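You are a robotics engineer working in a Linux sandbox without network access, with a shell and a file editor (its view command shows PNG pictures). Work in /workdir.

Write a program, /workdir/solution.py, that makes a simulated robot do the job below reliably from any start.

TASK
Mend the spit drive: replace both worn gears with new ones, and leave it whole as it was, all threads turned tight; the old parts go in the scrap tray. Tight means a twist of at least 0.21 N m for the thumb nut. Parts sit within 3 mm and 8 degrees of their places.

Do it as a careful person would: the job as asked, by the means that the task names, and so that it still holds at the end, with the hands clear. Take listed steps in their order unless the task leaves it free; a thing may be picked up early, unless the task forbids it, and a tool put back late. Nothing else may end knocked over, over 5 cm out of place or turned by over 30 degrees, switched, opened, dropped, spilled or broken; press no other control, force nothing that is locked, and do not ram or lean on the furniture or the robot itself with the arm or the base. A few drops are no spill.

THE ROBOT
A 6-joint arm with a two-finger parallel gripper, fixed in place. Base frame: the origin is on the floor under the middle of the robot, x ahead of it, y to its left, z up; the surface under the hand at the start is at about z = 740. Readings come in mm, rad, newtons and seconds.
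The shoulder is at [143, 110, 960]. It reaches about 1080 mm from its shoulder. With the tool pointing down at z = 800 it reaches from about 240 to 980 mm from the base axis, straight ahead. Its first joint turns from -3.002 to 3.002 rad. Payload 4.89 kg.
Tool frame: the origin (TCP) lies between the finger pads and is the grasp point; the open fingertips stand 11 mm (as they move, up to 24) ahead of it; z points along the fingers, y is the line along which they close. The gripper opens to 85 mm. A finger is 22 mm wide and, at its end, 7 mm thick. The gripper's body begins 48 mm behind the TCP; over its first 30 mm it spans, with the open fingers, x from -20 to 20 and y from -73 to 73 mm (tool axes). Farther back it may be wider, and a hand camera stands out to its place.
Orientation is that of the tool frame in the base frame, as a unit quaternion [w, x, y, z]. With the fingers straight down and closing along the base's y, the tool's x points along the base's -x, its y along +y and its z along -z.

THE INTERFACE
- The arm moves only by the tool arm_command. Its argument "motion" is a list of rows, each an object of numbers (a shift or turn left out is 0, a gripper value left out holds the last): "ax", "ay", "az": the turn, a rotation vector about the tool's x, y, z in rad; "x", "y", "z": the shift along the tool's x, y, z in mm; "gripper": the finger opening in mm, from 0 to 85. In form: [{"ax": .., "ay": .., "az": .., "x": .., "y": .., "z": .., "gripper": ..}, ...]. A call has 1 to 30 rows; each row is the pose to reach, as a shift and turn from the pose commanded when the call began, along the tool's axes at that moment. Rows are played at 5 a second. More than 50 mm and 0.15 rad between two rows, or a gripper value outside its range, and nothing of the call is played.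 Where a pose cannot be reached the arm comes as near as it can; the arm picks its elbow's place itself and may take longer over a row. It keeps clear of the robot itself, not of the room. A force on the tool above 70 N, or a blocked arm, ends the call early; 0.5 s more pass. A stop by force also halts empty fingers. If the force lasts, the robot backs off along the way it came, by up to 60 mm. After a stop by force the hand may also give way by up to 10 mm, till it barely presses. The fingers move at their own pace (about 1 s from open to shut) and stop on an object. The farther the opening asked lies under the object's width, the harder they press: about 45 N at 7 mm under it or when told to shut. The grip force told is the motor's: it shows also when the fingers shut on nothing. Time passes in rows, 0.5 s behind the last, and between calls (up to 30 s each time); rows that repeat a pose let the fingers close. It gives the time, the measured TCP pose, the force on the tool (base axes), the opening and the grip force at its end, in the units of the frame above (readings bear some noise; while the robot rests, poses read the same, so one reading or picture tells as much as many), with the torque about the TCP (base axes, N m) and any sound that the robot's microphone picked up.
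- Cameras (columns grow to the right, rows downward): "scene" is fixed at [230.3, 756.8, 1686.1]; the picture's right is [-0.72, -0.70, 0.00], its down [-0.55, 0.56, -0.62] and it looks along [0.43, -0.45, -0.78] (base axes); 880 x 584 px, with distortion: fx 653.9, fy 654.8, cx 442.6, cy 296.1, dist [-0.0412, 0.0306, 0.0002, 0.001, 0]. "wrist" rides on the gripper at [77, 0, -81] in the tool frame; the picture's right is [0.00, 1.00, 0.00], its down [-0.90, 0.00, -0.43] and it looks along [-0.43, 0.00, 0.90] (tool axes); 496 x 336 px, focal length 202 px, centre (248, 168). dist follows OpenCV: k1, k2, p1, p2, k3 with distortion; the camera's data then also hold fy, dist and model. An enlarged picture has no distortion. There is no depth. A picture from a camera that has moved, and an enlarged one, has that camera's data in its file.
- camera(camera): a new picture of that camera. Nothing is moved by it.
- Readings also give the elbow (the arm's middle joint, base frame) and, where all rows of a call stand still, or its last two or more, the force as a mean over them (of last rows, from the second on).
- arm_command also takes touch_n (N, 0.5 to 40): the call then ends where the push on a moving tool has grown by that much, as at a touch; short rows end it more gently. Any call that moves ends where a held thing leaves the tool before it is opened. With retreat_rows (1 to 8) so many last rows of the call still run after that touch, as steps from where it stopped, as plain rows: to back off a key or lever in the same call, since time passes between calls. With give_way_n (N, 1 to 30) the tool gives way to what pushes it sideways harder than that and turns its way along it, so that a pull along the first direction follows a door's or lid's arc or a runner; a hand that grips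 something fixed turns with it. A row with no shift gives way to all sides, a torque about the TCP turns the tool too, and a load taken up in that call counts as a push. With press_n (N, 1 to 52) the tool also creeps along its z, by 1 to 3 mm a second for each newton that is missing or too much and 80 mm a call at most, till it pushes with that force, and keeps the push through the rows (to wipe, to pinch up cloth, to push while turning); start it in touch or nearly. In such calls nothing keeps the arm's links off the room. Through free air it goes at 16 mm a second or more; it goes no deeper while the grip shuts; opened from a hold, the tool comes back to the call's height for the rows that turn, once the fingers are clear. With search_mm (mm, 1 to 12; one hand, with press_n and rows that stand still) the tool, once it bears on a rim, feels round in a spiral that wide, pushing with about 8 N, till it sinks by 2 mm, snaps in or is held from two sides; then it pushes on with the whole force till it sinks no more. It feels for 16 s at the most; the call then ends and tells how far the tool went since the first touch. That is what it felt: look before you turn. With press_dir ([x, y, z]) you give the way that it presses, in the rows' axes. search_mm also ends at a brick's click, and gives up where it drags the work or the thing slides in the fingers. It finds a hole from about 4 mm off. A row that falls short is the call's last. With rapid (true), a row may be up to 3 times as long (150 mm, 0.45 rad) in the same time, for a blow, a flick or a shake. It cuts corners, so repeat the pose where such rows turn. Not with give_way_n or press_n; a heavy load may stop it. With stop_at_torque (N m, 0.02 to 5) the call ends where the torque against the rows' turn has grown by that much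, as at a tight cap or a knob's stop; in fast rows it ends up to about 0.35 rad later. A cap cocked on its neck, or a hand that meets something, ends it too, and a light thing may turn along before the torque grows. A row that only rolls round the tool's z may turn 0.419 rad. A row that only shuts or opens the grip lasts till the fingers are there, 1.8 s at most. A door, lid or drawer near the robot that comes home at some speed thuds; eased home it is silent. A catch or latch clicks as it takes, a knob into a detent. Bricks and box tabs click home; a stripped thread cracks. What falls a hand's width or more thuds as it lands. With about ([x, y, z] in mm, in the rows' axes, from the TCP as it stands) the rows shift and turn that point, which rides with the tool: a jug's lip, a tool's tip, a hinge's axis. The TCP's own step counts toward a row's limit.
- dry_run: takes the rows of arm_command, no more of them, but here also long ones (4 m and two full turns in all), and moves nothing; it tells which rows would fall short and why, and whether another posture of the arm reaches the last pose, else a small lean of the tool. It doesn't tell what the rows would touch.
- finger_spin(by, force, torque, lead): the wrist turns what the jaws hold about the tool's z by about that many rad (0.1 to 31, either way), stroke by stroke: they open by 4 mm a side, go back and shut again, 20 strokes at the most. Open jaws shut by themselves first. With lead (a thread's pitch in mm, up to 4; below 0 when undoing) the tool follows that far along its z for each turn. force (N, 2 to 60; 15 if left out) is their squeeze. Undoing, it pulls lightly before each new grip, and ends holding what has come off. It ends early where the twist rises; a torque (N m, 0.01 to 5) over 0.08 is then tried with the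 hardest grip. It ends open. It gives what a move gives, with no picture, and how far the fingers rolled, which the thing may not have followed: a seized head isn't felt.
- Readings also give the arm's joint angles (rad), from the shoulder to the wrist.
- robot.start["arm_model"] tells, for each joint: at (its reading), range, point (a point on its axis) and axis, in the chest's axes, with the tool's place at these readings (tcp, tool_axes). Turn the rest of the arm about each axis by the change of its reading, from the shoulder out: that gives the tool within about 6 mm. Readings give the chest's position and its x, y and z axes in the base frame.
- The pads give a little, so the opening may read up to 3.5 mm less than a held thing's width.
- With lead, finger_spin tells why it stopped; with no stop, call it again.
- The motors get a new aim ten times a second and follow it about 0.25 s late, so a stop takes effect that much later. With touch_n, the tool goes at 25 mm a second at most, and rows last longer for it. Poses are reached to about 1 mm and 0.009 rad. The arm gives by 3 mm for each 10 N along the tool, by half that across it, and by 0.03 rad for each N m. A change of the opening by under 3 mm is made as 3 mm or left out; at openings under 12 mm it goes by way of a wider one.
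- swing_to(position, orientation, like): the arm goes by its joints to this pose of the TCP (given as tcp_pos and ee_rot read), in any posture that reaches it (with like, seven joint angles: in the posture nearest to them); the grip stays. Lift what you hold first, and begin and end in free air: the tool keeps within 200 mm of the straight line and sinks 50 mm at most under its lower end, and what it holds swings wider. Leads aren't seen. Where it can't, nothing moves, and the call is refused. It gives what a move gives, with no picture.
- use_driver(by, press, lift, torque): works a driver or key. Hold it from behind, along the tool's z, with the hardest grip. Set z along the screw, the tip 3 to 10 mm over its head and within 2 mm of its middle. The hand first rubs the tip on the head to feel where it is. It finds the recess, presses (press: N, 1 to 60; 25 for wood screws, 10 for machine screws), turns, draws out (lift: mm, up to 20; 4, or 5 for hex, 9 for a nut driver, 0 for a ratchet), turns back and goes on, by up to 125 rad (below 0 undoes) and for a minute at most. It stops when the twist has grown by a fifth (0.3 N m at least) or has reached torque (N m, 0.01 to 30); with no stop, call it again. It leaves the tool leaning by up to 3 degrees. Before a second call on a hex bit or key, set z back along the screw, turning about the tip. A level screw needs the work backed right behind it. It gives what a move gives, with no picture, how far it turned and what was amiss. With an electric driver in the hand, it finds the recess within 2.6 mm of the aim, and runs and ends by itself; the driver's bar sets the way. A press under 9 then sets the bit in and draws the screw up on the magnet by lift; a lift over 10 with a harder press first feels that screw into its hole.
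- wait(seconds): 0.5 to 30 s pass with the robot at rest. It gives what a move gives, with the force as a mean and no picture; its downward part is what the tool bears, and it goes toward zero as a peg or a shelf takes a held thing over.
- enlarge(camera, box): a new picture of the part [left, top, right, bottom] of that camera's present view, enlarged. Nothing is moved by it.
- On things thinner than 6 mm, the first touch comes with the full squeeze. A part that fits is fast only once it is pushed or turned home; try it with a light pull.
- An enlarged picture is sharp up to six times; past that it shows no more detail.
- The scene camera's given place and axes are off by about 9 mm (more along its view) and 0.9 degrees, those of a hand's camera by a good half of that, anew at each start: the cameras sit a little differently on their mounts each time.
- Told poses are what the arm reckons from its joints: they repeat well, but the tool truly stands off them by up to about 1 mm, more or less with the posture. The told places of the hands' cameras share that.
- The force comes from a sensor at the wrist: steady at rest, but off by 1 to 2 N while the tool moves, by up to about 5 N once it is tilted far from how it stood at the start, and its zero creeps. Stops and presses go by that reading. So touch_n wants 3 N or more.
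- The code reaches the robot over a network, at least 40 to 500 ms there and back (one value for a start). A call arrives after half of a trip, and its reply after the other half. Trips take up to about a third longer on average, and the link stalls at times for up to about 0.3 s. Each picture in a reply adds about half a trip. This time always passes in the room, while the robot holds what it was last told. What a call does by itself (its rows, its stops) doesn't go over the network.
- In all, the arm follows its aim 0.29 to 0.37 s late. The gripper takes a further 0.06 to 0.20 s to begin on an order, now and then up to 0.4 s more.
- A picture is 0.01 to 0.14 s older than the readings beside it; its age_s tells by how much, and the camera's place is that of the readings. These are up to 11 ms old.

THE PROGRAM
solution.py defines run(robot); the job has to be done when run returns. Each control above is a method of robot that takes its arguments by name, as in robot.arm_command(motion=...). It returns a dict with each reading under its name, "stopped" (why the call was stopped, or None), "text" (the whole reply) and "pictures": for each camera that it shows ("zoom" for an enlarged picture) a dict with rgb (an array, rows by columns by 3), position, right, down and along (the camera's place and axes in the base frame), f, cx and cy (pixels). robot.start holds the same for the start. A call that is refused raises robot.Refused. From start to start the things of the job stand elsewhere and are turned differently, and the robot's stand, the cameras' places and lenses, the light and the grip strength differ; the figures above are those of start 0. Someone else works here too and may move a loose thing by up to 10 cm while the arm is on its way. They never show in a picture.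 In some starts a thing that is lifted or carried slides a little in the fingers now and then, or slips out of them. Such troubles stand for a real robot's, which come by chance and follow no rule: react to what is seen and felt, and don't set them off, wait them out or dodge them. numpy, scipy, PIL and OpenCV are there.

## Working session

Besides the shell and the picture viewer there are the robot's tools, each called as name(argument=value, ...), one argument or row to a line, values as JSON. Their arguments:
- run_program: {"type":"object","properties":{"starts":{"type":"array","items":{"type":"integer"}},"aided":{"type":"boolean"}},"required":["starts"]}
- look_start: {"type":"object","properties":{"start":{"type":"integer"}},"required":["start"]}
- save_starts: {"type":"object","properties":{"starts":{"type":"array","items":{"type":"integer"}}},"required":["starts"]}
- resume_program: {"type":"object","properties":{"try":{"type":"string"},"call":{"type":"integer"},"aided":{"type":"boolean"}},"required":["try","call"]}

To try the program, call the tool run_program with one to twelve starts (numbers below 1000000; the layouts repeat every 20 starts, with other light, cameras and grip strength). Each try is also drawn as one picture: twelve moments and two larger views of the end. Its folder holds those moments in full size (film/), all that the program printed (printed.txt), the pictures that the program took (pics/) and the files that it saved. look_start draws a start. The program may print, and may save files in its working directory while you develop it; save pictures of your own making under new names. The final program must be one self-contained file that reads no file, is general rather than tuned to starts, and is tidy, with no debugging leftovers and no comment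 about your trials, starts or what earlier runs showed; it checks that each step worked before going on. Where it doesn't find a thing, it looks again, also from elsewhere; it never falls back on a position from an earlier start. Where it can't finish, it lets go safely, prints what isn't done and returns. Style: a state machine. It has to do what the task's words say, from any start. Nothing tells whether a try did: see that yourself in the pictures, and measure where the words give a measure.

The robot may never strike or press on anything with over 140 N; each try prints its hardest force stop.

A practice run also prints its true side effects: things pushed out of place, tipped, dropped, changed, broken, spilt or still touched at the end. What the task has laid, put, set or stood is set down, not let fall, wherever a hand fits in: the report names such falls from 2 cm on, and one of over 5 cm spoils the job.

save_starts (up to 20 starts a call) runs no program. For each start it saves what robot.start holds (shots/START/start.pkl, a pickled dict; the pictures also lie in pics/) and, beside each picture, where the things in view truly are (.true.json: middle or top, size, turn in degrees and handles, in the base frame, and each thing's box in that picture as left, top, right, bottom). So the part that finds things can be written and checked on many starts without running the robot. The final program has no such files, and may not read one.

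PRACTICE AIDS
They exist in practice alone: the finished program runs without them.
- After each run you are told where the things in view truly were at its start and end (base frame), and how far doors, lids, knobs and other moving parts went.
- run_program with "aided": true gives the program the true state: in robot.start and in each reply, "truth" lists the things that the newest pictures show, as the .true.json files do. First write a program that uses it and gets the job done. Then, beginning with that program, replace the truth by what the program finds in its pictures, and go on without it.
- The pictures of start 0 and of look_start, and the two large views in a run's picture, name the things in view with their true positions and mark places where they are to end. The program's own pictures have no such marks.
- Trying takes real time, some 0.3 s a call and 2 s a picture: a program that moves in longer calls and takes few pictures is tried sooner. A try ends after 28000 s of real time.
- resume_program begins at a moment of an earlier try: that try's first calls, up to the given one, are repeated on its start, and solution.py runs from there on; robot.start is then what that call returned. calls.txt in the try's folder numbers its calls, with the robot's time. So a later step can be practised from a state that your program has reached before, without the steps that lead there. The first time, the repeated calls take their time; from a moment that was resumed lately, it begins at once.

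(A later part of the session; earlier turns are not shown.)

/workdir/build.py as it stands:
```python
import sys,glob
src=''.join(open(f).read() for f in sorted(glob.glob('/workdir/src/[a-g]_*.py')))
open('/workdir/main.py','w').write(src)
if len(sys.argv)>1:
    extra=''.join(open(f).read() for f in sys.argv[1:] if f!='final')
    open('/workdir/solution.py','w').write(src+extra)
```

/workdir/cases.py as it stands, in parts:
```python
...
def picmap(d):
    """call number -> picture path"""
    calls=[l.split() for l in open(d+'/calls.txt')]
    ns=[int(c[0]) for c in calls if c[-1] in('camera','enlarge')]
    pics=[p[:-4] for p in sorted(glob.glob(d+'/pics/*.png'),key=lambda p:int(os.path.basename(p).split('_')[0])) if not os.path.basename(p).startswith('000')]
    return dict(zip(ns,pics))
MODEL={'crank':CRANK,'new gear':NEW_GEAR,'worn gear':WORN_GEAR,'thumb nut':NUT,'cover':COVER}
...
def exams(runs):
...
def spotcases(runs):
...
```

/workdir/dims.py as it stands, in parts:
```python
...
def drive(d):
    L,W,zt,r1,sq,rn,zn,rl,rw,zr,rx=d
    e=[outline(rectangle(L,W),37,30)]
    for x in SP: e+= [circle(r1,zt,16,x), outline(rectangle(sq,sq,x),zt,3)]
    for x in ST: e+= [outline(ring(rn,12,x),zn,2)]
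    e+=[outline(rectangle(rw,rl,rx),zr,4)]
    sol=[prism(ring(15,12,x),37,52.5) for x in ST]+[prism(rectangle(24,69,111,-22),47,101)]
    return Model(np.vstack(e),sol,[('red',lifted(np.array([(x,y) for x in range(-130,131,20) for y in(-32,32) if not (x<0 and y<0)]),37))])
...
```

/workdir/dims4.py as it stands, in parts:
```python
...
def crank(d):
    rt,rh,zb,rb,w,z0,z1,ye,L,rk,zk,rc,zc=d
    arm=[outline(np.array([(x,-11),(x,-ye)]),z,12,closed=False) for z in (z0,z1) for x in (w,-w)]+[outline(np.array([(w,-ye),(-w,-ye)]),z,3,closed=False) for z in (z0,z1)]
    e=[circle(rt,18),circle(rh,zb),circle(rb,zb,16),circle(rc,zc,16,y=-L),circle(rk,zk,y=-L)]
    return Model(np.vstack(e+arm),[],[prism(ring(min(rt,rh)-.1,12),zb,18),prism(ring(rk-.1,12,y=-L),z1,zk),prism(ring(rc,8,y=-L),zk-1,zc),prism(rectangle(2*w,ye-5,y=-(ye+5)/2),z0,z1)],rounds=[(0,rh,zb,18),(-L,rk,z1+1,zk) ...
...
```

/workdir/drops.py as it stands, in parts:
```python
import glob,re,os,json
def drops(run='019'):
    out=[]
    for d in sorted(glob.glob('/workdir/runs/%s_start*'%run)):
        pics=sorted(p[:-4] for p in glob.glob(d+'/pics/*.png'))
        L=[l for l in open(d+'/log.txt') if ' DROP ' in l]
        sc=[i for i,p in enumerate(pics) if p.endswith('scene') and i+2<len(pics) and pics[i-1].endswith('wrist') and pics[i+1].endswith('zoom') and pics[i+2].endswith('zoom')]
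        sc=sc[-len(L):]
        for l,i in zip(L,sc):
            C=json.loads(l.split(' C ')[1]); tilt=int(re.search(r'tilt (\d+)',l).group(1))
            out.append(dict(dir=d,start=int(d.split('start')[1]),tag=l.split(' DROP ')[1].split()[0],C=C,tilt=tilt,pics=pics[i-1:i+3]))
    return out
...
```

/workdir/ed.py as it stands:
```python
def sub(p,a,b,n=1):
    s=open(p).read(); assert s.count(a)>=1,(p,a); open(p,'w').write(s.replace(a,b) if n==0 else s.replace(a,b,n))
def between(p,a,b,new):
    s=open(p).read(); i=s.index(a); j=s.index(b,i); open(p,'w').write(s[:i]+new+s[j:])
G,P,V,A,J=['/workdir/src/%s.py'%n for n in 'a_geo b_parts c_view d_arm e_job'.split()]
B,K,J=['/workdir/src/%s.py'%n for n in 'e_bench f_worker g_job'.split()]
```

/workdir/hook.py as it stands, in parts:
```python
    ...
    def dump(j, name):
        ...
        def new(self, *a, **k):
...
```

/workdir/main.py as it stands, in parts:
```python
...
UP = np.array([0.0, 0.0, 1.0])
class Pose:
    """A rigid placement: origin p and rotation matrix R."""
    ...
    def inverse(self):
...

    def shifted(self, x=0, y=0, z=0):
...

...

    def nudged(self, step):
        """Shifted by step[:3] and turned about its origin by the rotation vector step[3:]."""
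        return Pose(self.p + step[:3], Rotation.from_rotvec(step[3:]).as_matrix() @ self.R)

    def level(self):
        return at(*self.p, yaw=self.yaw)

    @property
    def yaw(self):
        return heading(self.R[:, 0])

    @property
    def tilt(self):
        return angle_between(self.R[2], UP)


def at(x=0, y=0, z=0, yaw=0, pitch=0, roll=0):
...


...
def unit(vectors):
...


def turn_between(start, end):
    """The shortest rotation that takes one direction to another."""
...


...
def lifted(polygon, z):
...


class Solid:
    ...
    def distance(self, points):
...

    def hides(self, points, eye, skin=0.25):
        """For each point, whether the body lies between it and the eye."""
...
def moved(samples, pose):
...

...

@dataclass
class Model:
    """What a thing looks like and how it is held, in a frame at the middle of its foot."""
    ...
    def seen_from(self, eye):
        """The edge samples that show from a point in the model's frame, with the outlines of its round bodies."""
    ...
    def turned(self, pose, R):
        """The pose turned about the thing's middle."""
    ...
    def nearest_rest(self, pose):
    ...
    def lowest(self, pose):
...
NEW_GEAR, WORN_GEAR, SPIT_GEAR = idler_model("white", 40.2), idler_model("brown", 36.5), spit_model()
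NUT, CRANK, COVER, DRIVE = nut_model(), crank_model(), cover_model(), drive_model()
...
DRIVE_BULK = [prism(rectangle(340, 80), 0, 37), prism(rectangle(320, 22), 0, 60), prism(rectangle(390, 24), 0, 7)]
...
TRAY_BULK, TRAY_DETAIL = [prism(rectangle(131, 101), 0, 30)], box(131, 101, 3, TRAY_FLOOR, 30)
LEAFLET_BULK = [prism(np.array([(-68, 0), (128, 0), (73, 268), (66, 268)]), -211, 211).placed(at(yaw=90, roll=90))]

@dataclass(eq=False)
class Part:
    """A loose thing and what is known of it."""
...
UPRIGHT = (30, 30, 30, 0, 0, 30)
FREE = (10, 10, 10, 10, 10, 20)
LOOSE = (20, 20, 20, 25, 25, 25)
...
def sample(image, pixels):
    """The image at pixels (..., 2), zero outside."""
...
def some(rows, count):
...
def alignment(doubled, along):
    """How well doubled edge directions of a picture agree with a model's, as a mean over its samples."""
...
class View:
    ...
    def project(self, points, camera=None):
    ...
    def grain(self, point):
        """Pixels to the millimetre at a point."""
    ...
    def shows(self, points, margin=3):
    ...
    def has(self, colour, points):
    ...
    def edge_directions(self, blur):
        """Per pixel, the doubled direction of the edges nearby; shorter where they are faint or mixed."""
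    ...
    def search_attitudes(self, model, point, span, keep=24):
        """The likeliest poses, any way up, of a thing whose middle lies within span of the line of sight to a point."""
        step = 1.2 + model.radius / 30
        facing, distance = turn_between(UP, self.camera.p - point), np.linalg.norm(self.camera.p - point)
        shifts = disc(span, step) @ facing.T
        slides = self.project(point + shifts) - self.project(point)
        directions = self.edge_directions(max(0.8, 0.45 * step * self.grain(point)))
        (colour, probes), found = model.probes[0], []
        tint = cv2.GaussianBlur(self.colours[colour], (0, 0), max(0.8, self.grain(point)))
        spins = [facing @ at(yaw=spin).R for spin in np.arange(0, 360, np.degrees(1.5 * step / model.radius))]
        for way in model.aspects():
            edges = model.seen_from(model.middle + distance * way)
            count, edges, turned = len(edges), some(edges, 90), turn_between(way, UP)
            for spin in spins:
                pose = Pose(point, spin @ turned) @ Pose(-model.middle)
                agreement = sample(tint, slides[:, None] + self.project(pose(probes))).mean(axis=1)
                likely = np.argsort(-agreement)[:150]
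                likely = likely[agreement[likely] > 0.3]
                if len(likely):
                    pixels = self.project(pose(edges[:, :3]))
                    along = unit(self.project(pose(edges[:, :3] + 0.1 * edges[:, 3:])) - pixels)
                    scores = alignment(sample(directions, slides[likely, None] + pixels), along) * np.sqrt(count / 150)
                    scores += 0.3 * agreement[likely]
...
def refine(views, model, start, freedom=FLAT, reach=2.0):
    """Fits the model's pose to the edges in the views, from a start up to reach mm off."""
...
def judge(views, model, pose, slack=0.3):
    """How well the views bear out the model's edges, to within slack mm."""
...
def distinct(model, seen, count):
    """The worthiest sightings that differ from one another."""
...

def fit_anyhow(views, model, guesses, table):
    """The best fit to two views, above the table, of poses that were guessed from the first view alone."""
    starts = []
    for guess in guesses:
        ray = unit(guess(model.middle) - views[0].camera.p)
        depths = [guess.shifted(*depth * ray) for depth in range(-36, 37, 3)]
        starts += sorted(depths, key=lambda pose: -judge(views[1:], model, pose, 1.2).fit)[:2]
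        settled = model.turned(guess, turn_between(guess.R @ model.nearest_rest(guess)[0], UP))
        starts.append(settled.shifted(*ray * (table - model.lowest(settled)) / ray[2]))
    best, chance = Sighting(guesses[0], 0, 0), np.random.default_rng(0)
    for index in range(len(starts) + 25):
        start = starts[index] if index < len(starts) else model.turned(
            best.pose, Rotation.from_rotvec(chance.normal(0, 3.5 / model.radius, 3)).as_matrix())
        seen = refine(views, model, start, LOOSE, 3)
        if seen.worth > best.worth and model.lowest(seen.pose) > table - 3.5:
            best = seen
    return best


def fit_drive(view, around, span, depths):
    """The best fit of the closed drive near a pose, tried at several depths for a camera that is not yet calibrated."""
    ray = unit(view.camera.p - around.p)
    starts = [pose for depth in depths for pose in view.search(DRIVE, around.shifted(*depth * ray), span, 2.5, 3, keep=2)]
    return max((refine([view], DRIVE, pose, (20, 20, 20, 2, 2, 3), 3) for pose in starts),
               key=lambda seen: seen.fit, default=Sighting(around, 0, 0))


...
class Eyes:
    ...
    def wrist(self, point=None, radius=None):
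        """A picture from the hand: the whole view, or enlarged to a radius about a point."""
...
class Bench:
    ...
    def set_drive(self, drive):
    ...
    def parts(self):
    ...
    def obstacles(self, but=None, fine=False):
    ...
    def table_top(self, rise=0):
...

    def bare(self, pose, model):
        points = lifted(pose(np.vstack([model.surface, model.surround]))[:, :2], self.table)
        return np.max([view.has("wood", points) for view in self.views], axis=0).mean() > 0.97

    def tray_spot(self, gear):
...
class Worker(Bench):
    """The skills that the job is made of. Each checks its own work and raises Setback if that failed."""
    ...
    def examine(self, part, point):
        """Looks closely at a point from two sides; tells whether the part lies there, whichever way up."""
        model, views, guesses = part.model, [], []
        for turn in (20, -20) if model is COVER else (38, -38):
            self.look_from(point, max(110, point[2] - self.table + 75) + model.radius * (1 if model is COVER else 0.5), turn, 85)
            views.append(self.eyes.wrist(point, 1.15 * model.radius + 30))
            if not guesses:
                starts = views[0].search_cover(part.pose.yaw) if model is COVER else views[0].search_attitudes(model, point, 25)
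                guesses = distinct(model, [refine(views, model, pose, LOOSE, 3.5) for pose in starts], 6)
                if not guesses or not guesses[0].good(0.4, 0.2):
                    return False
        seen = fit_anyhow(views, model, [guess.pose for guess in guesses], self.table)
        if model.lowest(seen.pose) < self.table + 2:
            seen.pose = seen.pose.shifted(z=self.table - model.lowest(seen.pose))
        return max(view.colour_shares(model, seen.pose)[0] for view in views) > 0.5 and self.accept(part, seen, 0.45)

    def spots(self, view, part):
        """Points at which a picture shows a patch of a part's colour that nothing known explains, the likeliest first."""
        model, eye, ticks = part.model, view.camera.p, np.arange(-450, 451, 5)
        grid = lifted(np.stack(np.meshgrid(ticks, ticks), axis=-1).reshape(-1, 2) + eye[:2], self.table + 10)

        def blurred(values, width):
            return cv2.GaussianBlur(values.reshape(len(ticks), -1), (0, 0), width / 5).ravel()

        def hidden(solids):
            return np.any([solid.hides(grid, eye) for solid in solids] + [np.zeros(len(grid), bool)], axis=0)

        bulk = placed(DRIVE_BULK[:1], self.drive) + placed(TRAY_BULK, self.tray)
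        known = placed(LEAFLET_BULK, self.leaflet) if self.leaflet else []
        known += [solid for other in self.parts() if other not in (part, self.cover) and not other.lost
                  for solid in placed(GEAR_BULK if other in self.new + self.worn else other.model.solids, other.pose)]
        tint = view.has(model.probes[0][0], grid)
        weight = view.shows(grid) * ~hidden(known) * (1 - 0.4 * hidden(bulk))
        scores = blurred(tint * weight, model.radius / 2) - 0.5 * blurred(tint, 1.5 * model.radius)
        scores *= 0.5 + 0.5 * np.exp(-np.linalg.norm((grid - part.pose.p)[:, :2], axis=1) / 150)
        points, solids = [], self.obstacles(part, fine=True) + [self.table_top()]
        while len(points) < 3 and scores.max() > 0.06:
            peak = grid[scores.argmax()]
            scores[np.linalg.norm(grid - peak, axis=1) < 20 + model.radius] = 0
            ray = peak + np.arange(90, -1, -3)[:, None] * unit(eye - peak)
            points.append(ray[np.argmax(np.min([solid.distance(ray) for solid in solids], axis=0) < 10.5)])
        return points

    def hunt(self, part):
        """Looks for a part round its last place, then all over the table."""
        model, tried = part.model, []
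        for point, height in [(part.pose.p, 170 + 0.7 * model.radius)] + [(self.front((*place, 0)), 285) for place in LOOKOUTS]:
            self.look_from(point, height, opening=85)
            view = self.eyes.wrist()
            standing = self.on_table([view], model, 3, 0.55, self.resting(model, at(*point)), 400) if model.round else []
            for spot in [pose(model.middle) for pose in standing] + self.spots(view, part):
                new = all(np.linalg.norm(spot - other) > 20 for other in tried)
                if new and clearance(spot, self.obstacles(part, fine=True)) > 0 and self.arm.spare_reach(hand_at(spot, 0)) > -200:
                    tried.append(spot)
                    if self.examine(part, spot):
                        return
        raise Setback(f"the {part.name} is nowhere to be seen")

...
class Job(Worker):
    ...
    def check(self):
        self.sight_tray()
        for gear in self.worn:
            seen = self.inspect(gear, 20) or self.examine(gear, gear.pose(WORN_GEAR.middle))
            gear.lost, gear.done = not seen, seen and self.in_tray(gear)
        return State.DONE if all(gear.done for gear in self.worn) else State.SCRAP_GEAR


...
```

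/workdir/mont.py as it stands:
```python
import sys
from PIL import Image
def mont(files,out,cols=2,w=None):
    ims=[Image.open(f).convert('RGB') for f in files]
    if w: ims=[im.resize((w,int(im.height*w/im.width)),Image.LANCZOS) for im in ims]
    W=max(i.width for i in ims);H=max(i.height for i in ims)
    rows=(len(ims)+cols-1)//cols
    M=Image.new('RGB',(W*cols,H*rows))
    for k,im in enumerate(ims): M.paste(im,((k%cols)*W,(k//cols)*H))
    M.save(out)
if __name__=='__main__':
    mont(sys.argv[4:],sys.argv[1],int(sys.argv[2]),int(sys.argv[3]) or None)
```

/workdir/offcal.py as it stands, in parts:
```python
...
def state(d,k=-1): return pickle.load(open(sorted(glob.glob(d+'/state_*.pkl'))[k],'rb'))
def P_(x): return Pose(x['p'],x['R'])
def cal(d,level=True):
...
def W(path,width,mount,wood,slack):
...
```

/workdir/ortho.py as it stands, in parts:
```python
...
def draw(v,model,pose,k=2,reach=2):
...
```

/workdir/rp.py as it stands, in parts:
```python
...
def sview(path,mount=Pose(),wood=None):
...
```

```bash
cd /workdir && cat > t11.py <<'EOF'
from cases import *
from drops import drops
import sys,time
def allcases():
    out=[]
    for c in exams(['020']):
        if c['name']=='crank' or c['tilt']>5:
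            m,dr,wood,slack=cal(c['dir']); out.append(dict(c,tag='%s#%d'%(c['dir'][-2:],c['n']),model=MODEL[c['name']],pt=dr(c['pt'])))
    M={'cran':CRANK,'nut0':NUT,'nut1':NUT,'gear':NEW_GEAR}; rng=np.random.default_rng(0)
    for d in drops():
        if (d['start'],d['tag']) in [(1,'nut0'),(1,'nut1'),(16,'nut1'),(17,'nut0'),(17,'nut1'),(18,'nut1')]: continue
        out.append(dict(dir=d['dir'],tag='%d%s'%(d['start'],d['tag']),model=M[d['tag'][:4]],pics=d['pics'][2:],pt=np.array(d['C'])+rng.uniform(-8,8,3),tilt=d['tilt'],yaw=None))
    return out
def load(c):
    m,dr,wood,slack=cal(c['dir']); return [W(p,85,m,wood,slack) for p in c['pics']],dr
if __name__=='__main__':
    G={}
    for c in allcases():
        vs,dr=load(c); model=c['model']
        gs=[[(x.pose.p,x.pose.R,x.fit) for x in distinct(model,[refine([v],model,p,LOOSE,3.5) for p in v.search_attitudes(model,c['pt'],25)],6)] for v in vs]
        G[c['tag']]=gs; print(c['tag'],c['tilt'],[[ '%.2f/%.0f'%(f,Pose(p,R).tilt) for p,R,f in g[:3]] for g in gs],flush=True)
    pickle.dump(G,open('guesses.pkl','wb'))
EOF
timeout 570 python3 t11.py > a.txt 2>&1; wc -l a.txt; cut -c1-150 a.txt
```

```text
53 a.txt
0_start15 level drive [634.9 249.6 738.9] -90.12 mount [0.3 3.6 8.8] [-0.1 -0.  -0.4] [0.93, 0.83, 0.88, 0.69, 0.75]
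0_start18 level drive [635.1 249.8 739.4] -90.00 mount [-5.4 -0.5 -3.6] [0.  0.6 0.1] [0.98, 0.94, 0.94, 0.73, 0.78]
0_start19 level drive [735.7 299.3 739.2] -90.00 mount [ 0.2 -5.   1.6] [-0.6  0.6  0. ] [0.95, 0.86, 0.93, 0.67, 0.76]
15#289 90 [['0.63/108', '0.61/107', '0.60/107'], ['0.60/88', '0.53/102', '0.51/103']]
15#366 90 [['0.66/107', '0.63/107', '0.57/107'], ['0.57/102', '0.54/102', '0.45/102']]
15#389 16 [['0.70/14', '0.61/31', '0.46/146'], ['0.70/20', '0.53/35', '0.51/18']]
16#45 90 [['0.66/95', '0.55/98', '0.58/80'], ['0.60/69', '0.52/69', '0.49/69']]
16#69 16 [['0.67/26', '0.52/150', '0.51/31'], ['0.62/20', '0.56/161', '0.49/21']]
16#145 16 [['0.65/16', '0.56/33', '0.52/157'], ['0.68/26', '0.53/15', '0.53/157']]
16#185 16 [['0.68/17', '0.61/29', '0.53/154'], ['0.63/21', '0.56/21', '0.51/154']]
18#49 16 [['0.70/22', '0.58/161', '0.55/11'], ['0.60/21', '0.59/33', '0.58/20']]
18#78 16 [['0.66/22', '0.58/25', '0.56/157'], ['0.64/21', '0.54/39', '0.52/32']]
19#55 50 [['0.42/124', '0.35/140', '0.34/137'], ['0.40/131', '0.39/138', '0.37/141']]
19#110 50 [['0.57/156', '0.50/157', '0.43/130'], ['0.42/134', '0.39/126', '0.39/19']]
19#179 90 [['0.61/87', '0.53/108', '0.50/107'], ['0.68/106', '0.68/106', '0.63/106']]
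19#211 16 [['0.69/17', '0.56/160', '0.49/30'], ['0.68/22', '0.60/21', '0.52/144']]
19#238 131 [['0.80/131', '0.56/49', '0.41/113'], ['0.78/131', '0.50/49', '0.27/66']]
19#256 90 [['0.60/90', '0.48/87', '0.42/107'], ['0.83/90', '0.59/90', '0.49/108']]
19#297 90 [['0.65/105', '0.66/105', '0.52/105'], ['0.76/76', '0.62/76', '0.61/76']]
19#322 16 [['0.66/16', '0.61/21', '0.55/160'], ['0.64/18', '0.59/34', '0.55/160']]
1crank 16 [['0.62/21', '0.46/140', '0.45/50'], ['0.64/16', '0.57/29', '0.52/153']]
1gear0 0 [['0.94/0', '0.85/179', '0.37/160'], ['0.89/0', '0.45/162', '0.38/20']]
1gear1 0 [['0.93/0', '0.83/180', '0.37/46'], ['0.89/0', '0.79/180', '0.38/164']]
10crank 90 [['0.77/87', '0.73/87', '0.70/88'], ['0.62/70', '0.61/70', '0.59/70']]
10gear0 131 [['0.81/130', '0.54/50', '0.45/62'], ['0.83/130', '0.61/50', '0.38/100']]
10gear1 131 [['0.92/131', '0.66/49', '0.41/158'], ['0.87/131', '0.56/49', '0.30/92']]
10nut0 0 [['0.94/1', '0.54/179', '0.50/47'], ['0.99/1', '0.55/179', '0.56/56']]
10nut1 90 [['0.75/80', '0.66/102', '0.56/61'], ['0.89/91', '0.53/71', '0.51/105']]
11crank 90 [['0.58/78', '0.58/78', '0.49/83'], ['0.66/72', '0.66/73', '0.59/72']]
11gear0 0 [['0.94/0', '0.80/180', '0.35/134'], ['0.89/0', '0.79/179', '0.35/129']]
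11gear1 0 [['0.92/0', '0.81/180', '0.42/162'], ['0.87/0', '0.44/163', '0.39/45']]
11nut0 0 [['0.99/0', '0.64/22', '0.54/178'], ['0.96/0', '0.67/21', '0.60/42']]
11nut1 180 [['0.87/180', '0.76/0', '0.62/16'], ['0.87/179', '0.77/1', '0.64/16']]
16crank 90 [['0.59/93', '0.57/94', '0.57/92'], ['0.52/115', '0.43/115', '0.41/104']]
16gear0 0 [['0.91/0', '0.75/180', '0.34/133'], ['0.91/1', '0.31/158', '0.30/128']]
16gear1 0 [['0.93/0', '0.82/180', '0.42/135'], ['0.87/0', '0.43/161', '0.38/19']]
16nut0 0 [['0.96/0', '0.64/27', '0.60/44'], ['0.96/0', '0.56/180', '0.56/23']]
17crank 176 [['0.77/175', '0.53/134', '0.47/152'], ['0.90/175', '0.52/163', '0.50/151']]
17gear0 0 [['0.92/0', '0.77/180', '0.39/95'], ['0.91/0', '0.35/78', '0.33/158']]
17gear1 0 [['0.93/0', '0.85/180', '0.42/160'], ['0.88/0', '0.79/180', '0.43/161']]
18crank 147 [['0.82/151', '0.74/167', '0.57/138'], ['0.78/148', '0.44/22', '0.38/153']]
18gear0 28 [['0.86/28', '0.55/153', '0.33/81'], ['0.86/28', '0.68/152', '0.38/56']]
18nut0 180 [['0.91/180', '0.79/1', '0.66/16'], ['0.88/179', '0.78/1', '0.57/26']]
19crank 90 [['0.66/76', '0.64/77', '0.59/76'], ['0.79/88', '0.59/105', '0.57/105']]
19gear0 0 [['0.87/0', '0.80/180', '0.41/127'], ['0.82/0', '0.75/180', '0.37/163']]
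19gear1 131 [['0.84/131', '0.56/49', '0.38/65'], ['0.80/131', '0.54/49', '0.27/115']]
19nut0 0 [['0.91/0', '0.57/57', '0.56/23'], ['0.97/0', '0.57/180', '0.58/21']]
19nut1 0 [['0.99/0', '0.58/179', '0.59/46'], ['0.97/1', '0.57/179', '0.54/45']]
9crank 90 [['0.70/74', '0.68/74', '0.64/74'], ['0.78/91', '0.65/74', '0.64/74']]
9gear0 0 [['0.94/0', '0.78/180', '0.40/140'], ['0.95/0', '0.33/178', '0.31/93']]
9gear1 0 [['0.93/0', '0.47/164', '0.44/130'], ['0.90/0', '0.81/180', '0.36/161']]
9nut0 180 [['0.89/180', '0.75/1', '0.62/26'], ['0.87/180', '0.79/1', '0.66/17']]
9nut1 90 [['0.87/179', '0.92/90', '0.45/149'], ['0.83/180', '0.79/90', '0.70/1']]
```

```bash
cd /workdir && cat > t12.py <<'EOF'
from t11 import *
G=pickle.load(open('guesses.pkl','rb')); ims=[]
for c in allcases():
    if c['tag'] in sys.argv[1:]:
        vs,dr=load(c)
        row=[]
        for v,g in zip(vs,G[c['tag']]):
            P=Pose(*g[0][:2]); x,y=v.project(P(c['model'].middle)).astype(int)
            im=draw(v,c['model'],P,2); raw=cv2.resize(v.rgb[...,::-1],None,fx=2,fy=2,interpolation=cv2.INTER_CUBIC)
            for a in (raw,im):
                a=cv2.copyMakeBorder(a,300,300,300,300,0); row.append(a[2*y+300-200:2*y+300+200,2*x+300-200:2*x+300+200])
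        ims.append(np.hstack(row))
cv2.imwrite('m.png',np.vstack(ims))
EOF
python3 t12.py 15#289 19#297 9crank && cat ortho.py
```

```text
from main import *
import pickle
def load(f,mount=Pose(),**kw):
    p=pickle.load(open(f'/workdir/runs/{f}.pkl','rb')); v=View(p,mount,**kw); v.rgb=p['rgb']; v.p=p; return v
def ortho(v,pose,half,k):
    t=(np.arange(int(2*half*k))+0.5)/k-half
    X,Y=np.meshgrid(t,-t); P=pose(np.dstack([X,Y,0*X]))
    im=cv2.remap(v.rgb,v.project(P).astype('f4'),None,cv2.INTER_CUBIC)[...,::-1].copy()
    for g in range(-int(half)//5*5,int(half)+1,5):
        for h in range(-int(half)//5*5,int(half)+1,5): cv2.circle(im,(int((g+half)*k),int((half-h)*k)),1,(0,255,0),-1)
    return im
def draw(v,model,pose,k=2,reach=2):
    im=cv2.resize(v.rgb[...,::-1],None,fx=k,fy=k,interpolation=cv2.INTER_CUBIC)
    E=model.seen_from(pose.inverse()(v.camera.p)); E=E[v.shows(pose(E[:,:3]))]
    pts,n,f,_=v.match(model,pose,reach)
    for u in v.project(pose(E[:,:3])): cv2.circle(im,tuple(int(x) for x in (u+.5)*k),1,(255,0,255),-1)
    for u in v.project(pose(pts)): cv2.circle(im,tuple(int(x) for x in (u+.5)*k),1,(0,255,0),-1)
    return im
def tr(v,name,near=None):
    c=[t for t in v.p['truth'] if t['name']==name and 'centre' in t]
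    near=v.p['tcp'] if near is None else near
    return min(c,key=lambda t:np.linalg.norm(np.array(t['centre'][:2])-near[:2]))
```

View /workdir/m.png

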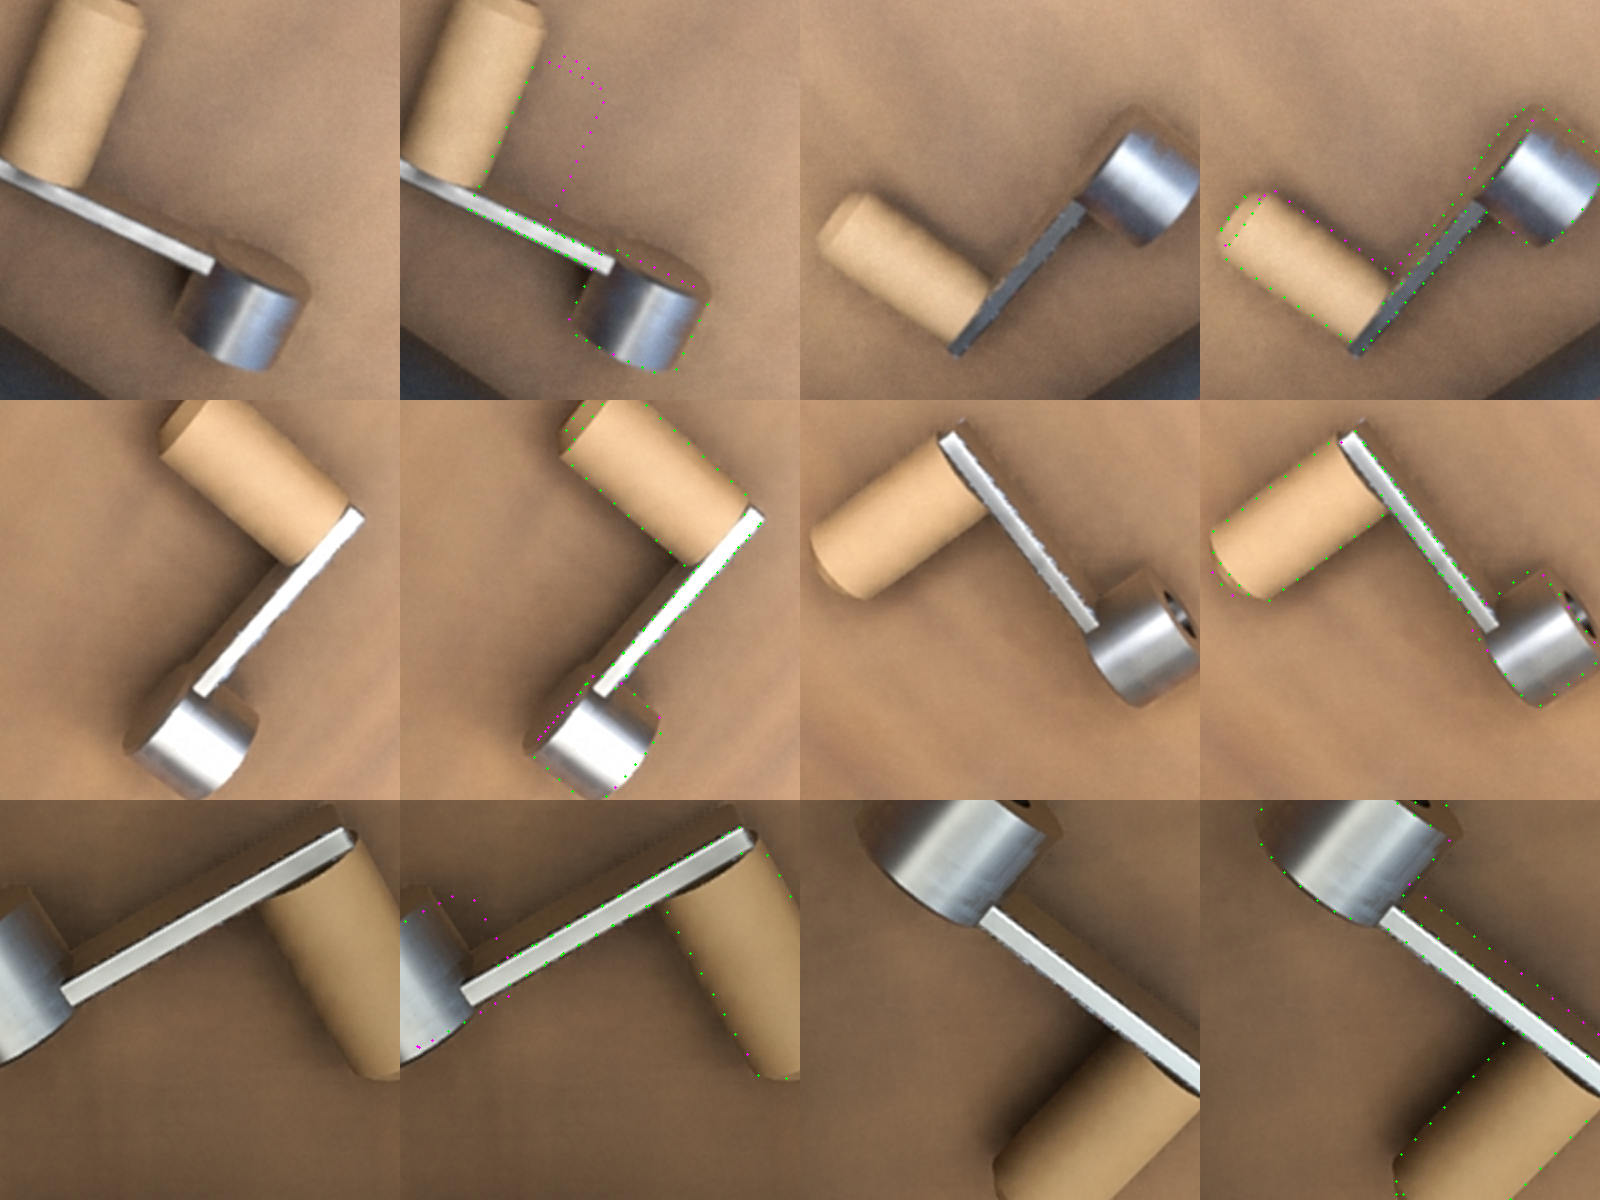

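```bash
cd /workdir && cat > e1.py <<'EOF'
from ed import *
between(V,'def fit_anyhow(','def fit_drive(','''def anneal(views, model, start, spread):
    """Moves a rough pose to where the model's edges follow those in the views, by sampling ever more narrowly."""
    centre, chance = start(model.middle), np.random.default_rng(0)
    edges = [moved(some(model.seen_from(start.inverse()(view.camera.p)), 70), start) for view in views]
    steps = chance.normal(0, np.r_[spread[:3], np.radians(spread[3:])], (400, 6))
    for blur in (1.6, 1.6, 1.1, 1.1, 0.7, 0.7):
        turns, scores = Rotation.from_rotvec(steps[:, 3:]).as_matrix().transpose(0, 2, 1), 0
        for view, samples in zip(views, edges):
            points = (samples[:, :3] - centre) @ turns + centre + steps[:, None, :3]
            pixels = view.project(points)
            along = unit(view.project(points + 0.1 * samples[:, 3:] @ turns) - pixels)
            scores += alignment(sample(view.edge_directions(max(0.8, blur * view.grain(centre))), pixels), along)
        best = steps[np.argsort(-scores)[:30]]
        steps = np.vstack([best, best[chance.integers(30, size=270)] + chance.normal(0, 0.6 / np.sqrt(30), (270, 30)) @ (best - best.mean(axis=0))])
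    return model.turned(start, Rotation.from_rotvec(best[0, 3:]).as_matrix()).shifted(*best[0, :3])


def fit_anyhow(views, model, guesses, table):
    """The best fit to two views of poses that were guessed from the first alone; rather one at rest on the table."""
    resting, loose = [], []
    for guess in guesses:
        ray = unit(guess(model.middle) - views[0].camera.p)
        settled = model.turned(guess, turn_between(guess.R @ model.nearest_rest(guess)[0], UP))
        settled = settled.shifted(*ray * (table - model.lowest(settled)) / ray[2])
        resting.append(refine(views, model, anneal(views, model, settled, (3, 3, 0, 0, 0, 6)), NEARLY_FLAT, 1.5))
        depths = [guess.shifted(*depth * ray) for depth in range(-36, 37, 3)]
        start = max(depths, key=lambda pose: judge(views[1:], model, pose, 1.2).fit)
        loose += [refine(views, model, pose, LOOSE, 2) for pose in (start, anneal(views, model, start, (2, 2, 4, 8, 8, 4)))]
    loose = [seen for seen in loose if model.lowest(seen.pose) > table - 3.5]
    return max(resting + loose, key=lambda seen: seen.worth + 0.05 * (seen in resting))


''')
sub(V,"FREE = (10,","NEARLY_FLAT = (30, 30, 1, 1, 1, 30)\nFREE = (10,")
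sub(V,"@dataclass\nclass Sighting","@dataclass(eq=False)\nclass Sighting")
EOF
python3 e1.py && python3 build.py && cat > t13.py <<'EOF'
from t11 import *
G=pickle.load(open('guesses.pkl','rb')); ims=[]
for c in allcases():
    if sys.argv[1]=='crank' and c['model'] is not CRANK or sys.argv[1]=='rest' and c['model'] is CRANK: continue
    vs,dr=load(c); model=c['model']; t=time.time()
    b=fit_anyhow(vs,model,[Pose(p,R) for p,R,f in G[c['tag']][0]],dr.p[2]); L=dr.inverse()@b.pose
    print(c['tag'],'true t',c['tilt'],'y',c['yaw'],'| t %.0f y %.1f fit %.2f shown %.2f low %.1f'%(L.tilt,L.yaw,b.fit,b.shown,model.lowest(b.pose)-dr.p[2]),'%.1fs'%(time.time()-t),flush=True)
    ims.append(draw(vs[1],model,b.pose,1))
while len(ims)%5: ims.append(ims[0]*0)
cv2.imwrite('m.png',np.vstack([np.hstack([cv2.resize(x,(372,252),interpolation=cv2.INTER_AREA) for x in ims[i:i+5]]) for i in range(0,len(ims),5)]))
EOF
python3 t13.py crank
```

```text
15#289 true t 90 y 13.1 | t 90 y 8.9 fit 0.57 shown 0.63 low -1.3 3.4s
15#366 true t 90 y 13.1 | t 90 y 11.5 fit 0.56 shown 0.63 low -1.0 3.1s
15#389 true t 16 y 17.1 | t 16 y 18.0 fit 0.60 shown 0.64 low -0.2 3.1s
16#45 true t 90 y 108.1 | t 90 y 107.6 fit 0.60 shown 0.63 low -0.3 3.5s
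16#69 true t 16 y 15.1 | t 16 y 15.2 fit 0.67 shown 0.64 low -0.2 3.4s
16#145 true t 16 y 15.1 | t 16 y 15.2 fit 0.63 shown 0.64 low -0.4 3.7s
16#185 true t 16 y 13.1 | t 16 y 13.5 fit 0.64 shown 0.65 low -0.2 3.3s
18#49 true t 16 y 30.0 | t 16 y 30.0 fit 0.63 shown 0.64 low 0.4 3.3s
18#78 true t 16 y 30.0 | t 16 y 30.2 fit 0.64 shown 0.64 low -0.1 2.4s
19#55 true t 50 y -10.0 | t 127 y 98.4 fit 0.33 shown 0.67 low 4.0 2.8s
19#110 true t 50 y -10.0 | t 130 y 94.5 fit 0.43 shown 0.65 low 3.5 3.6s
19#179 true t 90 y 2.0 | t 90 y 2.8 fit 0.66 shown 0.64 low -0.2 3.4s
19#211 true t 16 y 12.0 | t 16 y 12.4 fit 0.69 shown 0.64 low -0.2 3.4s
19#297 true t 90 y 88.0 | t 90 y 87.4 fit 0.67 shown 0.66 low -0.3 3.1s
19#322 true t 16 y 15.0 | t 16 y 14.9 fit 0.65 shown 0.64 low -0.2 3.8s
1crank true t 16 y None | t 16 y -23.4 fit 0.64 shown 0.65 low -1.1 4.0s
10crank true t 90 y None | t 90 y -107.9 fit 0.66 shown 0.65 low 0.0 3.6s
11crank true t 90 y None | t 91 y -121.6 fit 0.61 shown 0.68 low -0.8 3.5s
16crank true t 90 y None | t 91 y 82.0 fit 0.62 shown 0.62 low -0.6 3.4s
17crank true t 176 y None | t 175 y 136.0 fit 0.81 shown 0.64 low -1.4 3.7s
18crank true t 147 y None | t 148 y 11.5 fit 0.76 shown 0.67 low -1.7 3.8s
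19crank true t 90 y None | t 90 y 129.6 fit 0.76 shown 0.65 low -0.4 4.0s
9crank true t 90 y None | t 90 y -152.8 fit 0.71 shown 0.68 low 0.2 3.9s
```

```bash
cd /workdir && python3 mont.py m.png 2 744 runs/020_start19/pics/067_zoom.png runs/020_start19/pics/070_zoom.png runs/020_start19/pics/133_zoom.png runs/020_start19/pics/136_zoom.png
```

```text
(no output)
```

View /workdir/m.png

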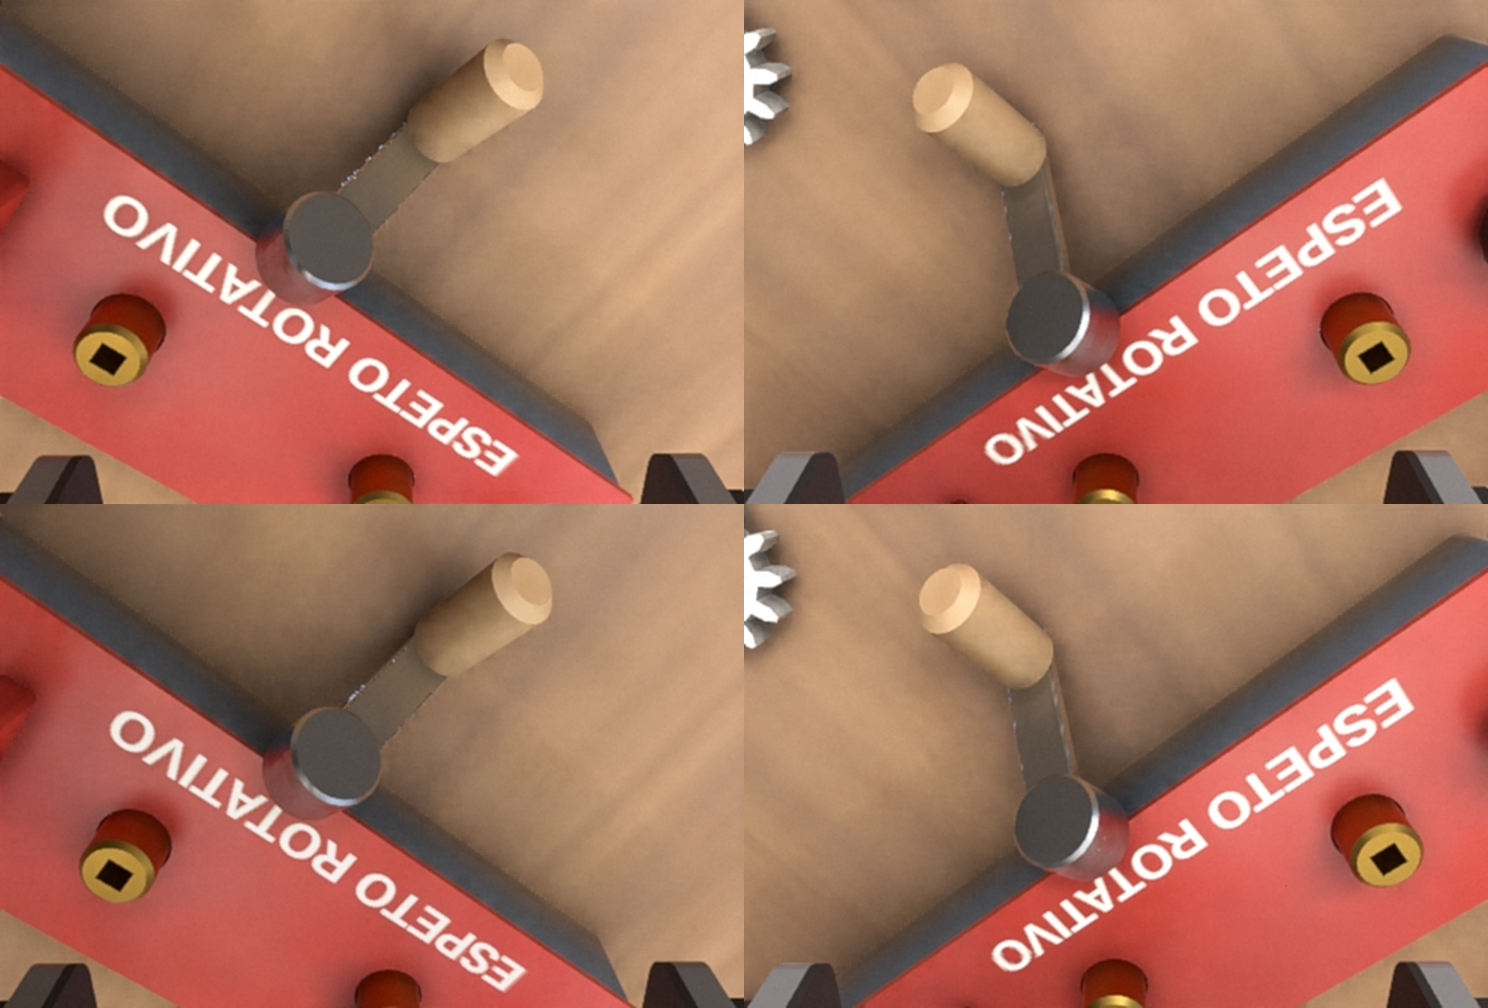

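```bash
cd /workdir && cat > e1.py <<'EOF'
from ed import *
sub(P,'''    @property
    def upright(self):''','''    @property
    def heart(self):
        """The middle of the patch that has its main colour."""
        return self.probes[0][1].mean(axis=0)

    @property
    def upright(self):''')
sub(V,"of a thing whose middle lies within","of a thing whose heart lies within")
sub(V,"pose = Pose(point, spin @ turned) @ Pose(-model.middle)","pose = Pose(point, spin @ turned) @ Pose(-model.heart)")
sub(K,"views.append(self.eyes.wrist(point, 1.15 * model.radius + 30))","views.append(self.eyes.wrist(point, np.linalg.norm(model.surface - model.heart, axis=1).max() + 25))")
sub(K,"[pose(model.middle) for pose in standing]","[pose(model.heart) for pose in standing]")
sub(J,"gear.pose(WORN_GEAR.middle)","gear.pose(WORN_GEAR.heart)")
between(K,"    def spots(","    def hunt(",'''    def spots(self, view, part):
        """Points at which a picture shows a patch of a part's colour that nothing known explains, the likeliest first."""
        model, eye, cell = part.model, view.camera.p, 4
        ticks = np.arange(-440, 441, cell)
        grid = lifted(np.stack(np.meshgrid(ticks, ticks), axis=-1).reshape(-1, 2) + eye[:2], self.table + 10)

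        def blurred(values, width):
            return cv2.GaussianBlur(values.astype(np.float32).reshape(len(ticks), -1), (0, 0), width / cell).ravel()

        def hidden(solids):
            return blurred(np.any([solid.hides(grid, eye) for solid in solids] + [grid[:, 2] < 0], axis=0), 3) > 0.15

        known = placed(LEAFLET_BULK, self.leaflet) if self.leaflet else []
        known += [solid for other in self.parts() if other not in (part, self.cover) and not other.lost
                  for solid in placed(GEAR_BULK if other in self.new + self.worn else other.model.solids, other.pose)]
        bulk = hidden(placed(DRIVE_BULK[::2], self.drive) + placed(TRAY_BULK, self.tray))
        on_table = blurred(blurred(self.wood(grid - 10 * UP), 40) > 0.1, 40) > 0.95
        tint = view.has(model.probes[0][0], grid)
        weight = view.shows(grid) * ~hidden(known) * np.where(bulk, 0.5, on_table)
        size = max(6, 0.6 * model.probes[0][1].std(axis=0).max())
        scores = blurred(tint * weight, size) - 0.9 * blurred(tint * weight, 3.5 * size)
        scores *= 0.5 + 0.5 * np.exp(-np.linalg.norm((grid - part.pose.p)[:, :2], axis=1) / 150)
        points, solids = [], self.obstacles(part, fine=True) + [self.table_top()]
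        while len(points) < 3 and scores.max() > 0.08:
            peak = grid[scores.argmax()]
            SC.append(round(float(scores.max()),2))
            scores[np.linalg.norm(grid - peak, axis=1) < 20 + model.radius] = 0
            ray = peak + np.arange(90, -1, -3)[:, None] * unit(eye - peak)
            points.append(ray[np.argmax(np.min([solid.distance(ray) for solid in solids], axis=0) < 10.5)])
        return points

''')
sub(B,'''    def bare(self, pose, model):
        points = lifted(pose(np.vstack([model.surface, model.surround]))[:, :2], self.table)
        return np.max([view.has("wood", points) for view in self.views], axis=0).mean() > 0.97
''','''    def wood(self, points):
        """For each point, whether it showed as bare table at the outset."""
        return np.max([view.has("wood", points) for view in self.views], axis=0)

    def bare(self, pose, model):
        return self.wood(lifted(pose(np.vstack([model.surface, model.surround]))[:, :2], self.table)).mean() > 0.97
''')
EOF
python3 e1.py && python3 build.py && cat > t14.py <<'EOF'
from cases import *
import main,sys,time
main.SC=SC=[]
class R:
    def __init__(s,k): s.start=pickle.load(open('shots/%d/start.pkl'%(k%20),'rb'))
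    def dry_run(s,motion): return {'text':'every row is in reach'}
def restore(d,k=-1):
    S=state(d,k); st=S['job']; m,dr,wood,slack=cal(d)
    b=Worker(R(int(d.split('start')[1]))); b.table=dr.p[2]; b.set_drive(dr)
    b.leaflet=P_(st['leaflet']) if st['leaflet'] else None; b.tray=P_(st['tray'])
    def part(x): return Part(x['name'],MODEL[x['name']],P_(x['pose']),P_(x['seat']) if x['seat'] else None,off=x['off'])
    b.cover,b.crank=part(st['cover']),part(st['crank']); b.nuts,b.worn,b.new=([part(x) for x in st[n]] for n in('nuts','worn','new'))
    pics=[p for k,p in sorted(picmap(d).items())]
    b.views=[sview(p,P_(S['eyes']['mounts']['scene']),S['eyes']['woods']['scene']) for p in pics if p.endswith('scene')][:2]+[W(p,85,m,wood,slack) for p in pics if p.endswith('wrist')][:2]
    return b,(m,wood,slack)
if __name__=='__main__':
  last=None
  for c in spotcases(['020']):
    if not c['first']: continue
    if c['dir']!=last: b,k=restore(c['dir']); last=c['dir']
    v=W(c['pic'],85,*k); part=b.crank if c['name']=='crank' else b.new[0]
    keep=part.pose; part.pose=b.drive@at(*c['true'][:2]+(40,40)); b.crank.lost=True; SC.clear(); t=time.time()
    r=[b.drive.inverse()(p) for p in b.spots(v,part)]; part.pose=keep
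    print(c['dir'][-2:],c['n'],c['name'],c['tilt'],c['true'][:2],'|',[('%.0f'%np.linalg.norm(p[:2]-c['true'][:2]),s,p[:2].round().tolist()) for p,s in zip(r,SC)],'%.1f'%(time.time()-t))
EOF
python3 t14.py
```

```text
15 18 new gear 0 [-320.7   88.5] | [('85', 0.45, [-238.0, 104.0]), ('29', 0.42, [-294.0, 75.0]), ('127', 0.39, [-196.0, 110.0])] 0.4
15 47 crank 90 [ 31.7 -90.8] | [('30', 0.54, [5.0, -77.0]), ('134', 0.34, [-91.0, -144.0]), ('326', 0.31, [-229.0, 105.0])] 0.3
15 118 crank 90 [ 31.7 -90.8] | [('29', 0.52, [5.0, -78.0]), ('134', 0.34, [-91.0, -145.0]), ('329', 0.31, [-233.0, 105.0])] 0.3
15 191 crank 90 [ 31.7 -90.8] | [('30', 0.53, [5.0, -76.0]), ('134', 0.34, [-92.0, -143.0]), ('248', 0.32, [100.0, 148.0])] 0.3
15 269 new gear 0 [-118.1 -215.1] | [('5', 0.55, [-117.0, -220.0]), ('342', 0.32, [-242.0, 104.0]), ('330', 0.32, [-186.0, 108.0])] 0.3
15 277 crank 90 [ 31.7 -90.8] | [('32', 0.53, [2.0, -77.0]), ('246', 0.32, [94.0, 147.0]), ('331', 0.31, [-236.0, 105.0])] 0.3
15 356 crank 90 [ 31.7 -90.8] | [('31', 0.55, [5.0, -76.0]), ('248', 0.3, [104.0, 146.0]), ('296', 0.3, [-186.0, 110.0])] 0.3
15 385 crank 16 [   8.  -258.8] | [('27', 0.59, [3.0, -232.0]), ('128', 0.44, [-113.0, -217.0]), ('355', 0.33, [-169.0, 49.0])] 0.3
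16 41 crank 90 [ -65.1 -156.7] | [('20', 0.44, [-83.0, -147.0]), ('267', 0.33, [-283.0, -1.0]), ('327', 0.23, [147.0, 92.0])] 0.4
16 65 crank 16 [ -51.  -256.7] | [('24', 0.59, [-55.0, -233.0]), ('96', 0.37, [-93.0, -170.0]), ('300', 0.3, [6.0, 38.0])] 0.7
16 141 crank 16 [ -51.  -256.7] | [('28', 0.58, [-55.0, -229.0]), ('95', 0.37, [-93.0, -171.0]), ('396', 0.32, [-235.0, 94.0])] 0.4
16 160 new gear 0 [ -79.1 -204.8] | [('6', 0.51, [-85.0, -203.0]), ('38', 0.48, [-53.0, -231.0]), ('340', 0.32, [-237.0, 96.0])] 0.4
16 181 crank 16 [ -13.  -296.7] | [('28', 0.59, [-18.0, -269.0]), ('107', 0.48, [-75.0, -209.0]), ('351', 0.18, [-169.0, 17.0])] 0.4
16 198 crank 90 [ -13.4 -710.7] | [('511', 0.34, [-80.0, -204.0]), ('749', 0.31, [-288.0, -13.0]), ('752', 0.27, [-19.0, 41.0])] 0.3
16 278 crank 90 [ -13.4 -710.7] | [('510', 0.34, [-81.0, -205.0]), ('748', 0.3, [-294.0, -17.0]), ('751', 0.28, [-5.0, 40.0])] 0.3
16 362 crank 90 [ -13.4 -710.7] | [('507', 0.34, [-80.0, -208.0]), ('747', 0.32, [-292.0, -17.0]), ('752', 0.28, [-12.0, 41.0])] 0.3
18 18 new gear 0 [-189.1   60.8] | [('30', 0.58, [-162.0, 47.0]), ('72', 0.43, [-182.0, 133.0]), ('404', 0.28, [208.0, 131.0])] 0.3
18 45 crank 16 [ 184.9 -162.1] | [('26', 0.58, [175.0, -138.0]), ('292', 0.35, [171.0, 130.0]), ('386', 0.23, [-145.0, 38.0])] 0.3
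18 64 new gear 0 [ 104.9 -209.1] | [('101', 0.6, [173.0, -135.0]), ('6', 0.53, [105.0, -215.0]), ('356', 0.31, [217.0, 129.0])] 0.3
18 74 crank 16 [ 184.9 -162.1] | [('24', 0.58, [175.0, -140.0]), ('90', 0.46, [107.0, -208.0]), ('153', 0.46, [183.0, -10.0])] 0.3
18 91 crank 90 [-397.2  504.8] | [('840', 0.34, [-134.0, -293.0]), ('873', 0.32, [106.0, -209.0]), ('435', 0.3, [-174.0, 131.0])] 0.3
18 169 crank 90 [-397.2  504.8] | [('841', 0.34, [-133.0, -293.0]), ('873', 0.32, [99.0, -213.0]), ('434', 0.28, [-177.0, 131.0])] 0.3
18 239 crank 90 [-397.2  504.8] | [('841', 0.34, [-134.0, -294.0]), ('873', 0.32, [98.0, -214.0]), ('434', 0.31, [-178.0, 130.0])] 0.3
19 41 crank 50 [-52.6 -76.7] | [('84', 0.5, [-7.0, -148.0]), ('260', 0.35, [-243.0, 100.0]), ('199', 0.31, [-237.0, -0.0])] 0.4
19 96 crank 50 [-52.6 -76.7] | [('85', 0.5, [-8.0, -148.0]), ('28', 0.44, [-45.0, -50.0]), ('257', 0.35, [-240.0, 100.0])] 0.3
19 165 crank 90 [-196.6 -155.7] | [('32', 0.58, [-176.0, -131.0]), ('51', 0.54, [-156.0, -187.0]), ('143', 0.5, [-185.0, -13.0])] 0.3
19 201 crank 16 [-232.6 -278.7] | [('28', 0.6, [-236.0, -251.0]), ('114', 0.55, [-156.0, -195.0]), ('267', 0.41, [-185.0, -16.0])] 0.3
19 217 new gear 0 [-154.6 -190.7] | [('7', 0.57, [-151.0, -185.0]), ('111', 0.48, [-243.0, -257.0]), ('204', 0.29, [-231.0, -2.0])] 0.3
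19 234 new gear 131 [ -10.6 -215.7] | [('8', 0.59, [-7.0, -209.0]), ('239', 0.4, [-247.0, -253.0]), ('308', 0.33, [-167.0, 50.0])] 0.3
19 252 new gear 90 [ -40.6 -322.7] | [('12', 0.6, [-37.0, -311.0]), ('218', 0.41, [-245.0, -247.0]), ('192', 0.28, [-229.0, -287.0])] 0.3
19 270 new gear 0 [ -39.6 -336.7] | [('4', 0.56, [-36.0, -340.0]), ('223', 0.41, [-244.0, -248.0]), ('195', 0.27, [-228.0, -288.0])] 0.3
19 289 crank 90 [  -5.6 -263.7] | [('27', 0.56, [-18.0, -240.0]), ('82', 0.47, [-22.0, -344.0]), ('426', 0.34, [-226.0, 100.0])] 0.3
19 318 crank 16 [ -15.6 -118.7] | [('29', 0.59, [-20.0, -90.0]), ('246', 0.32, [-231.0, -1.0]), ('317', 0.29, [-248.0, 98.0])] 0.3
```

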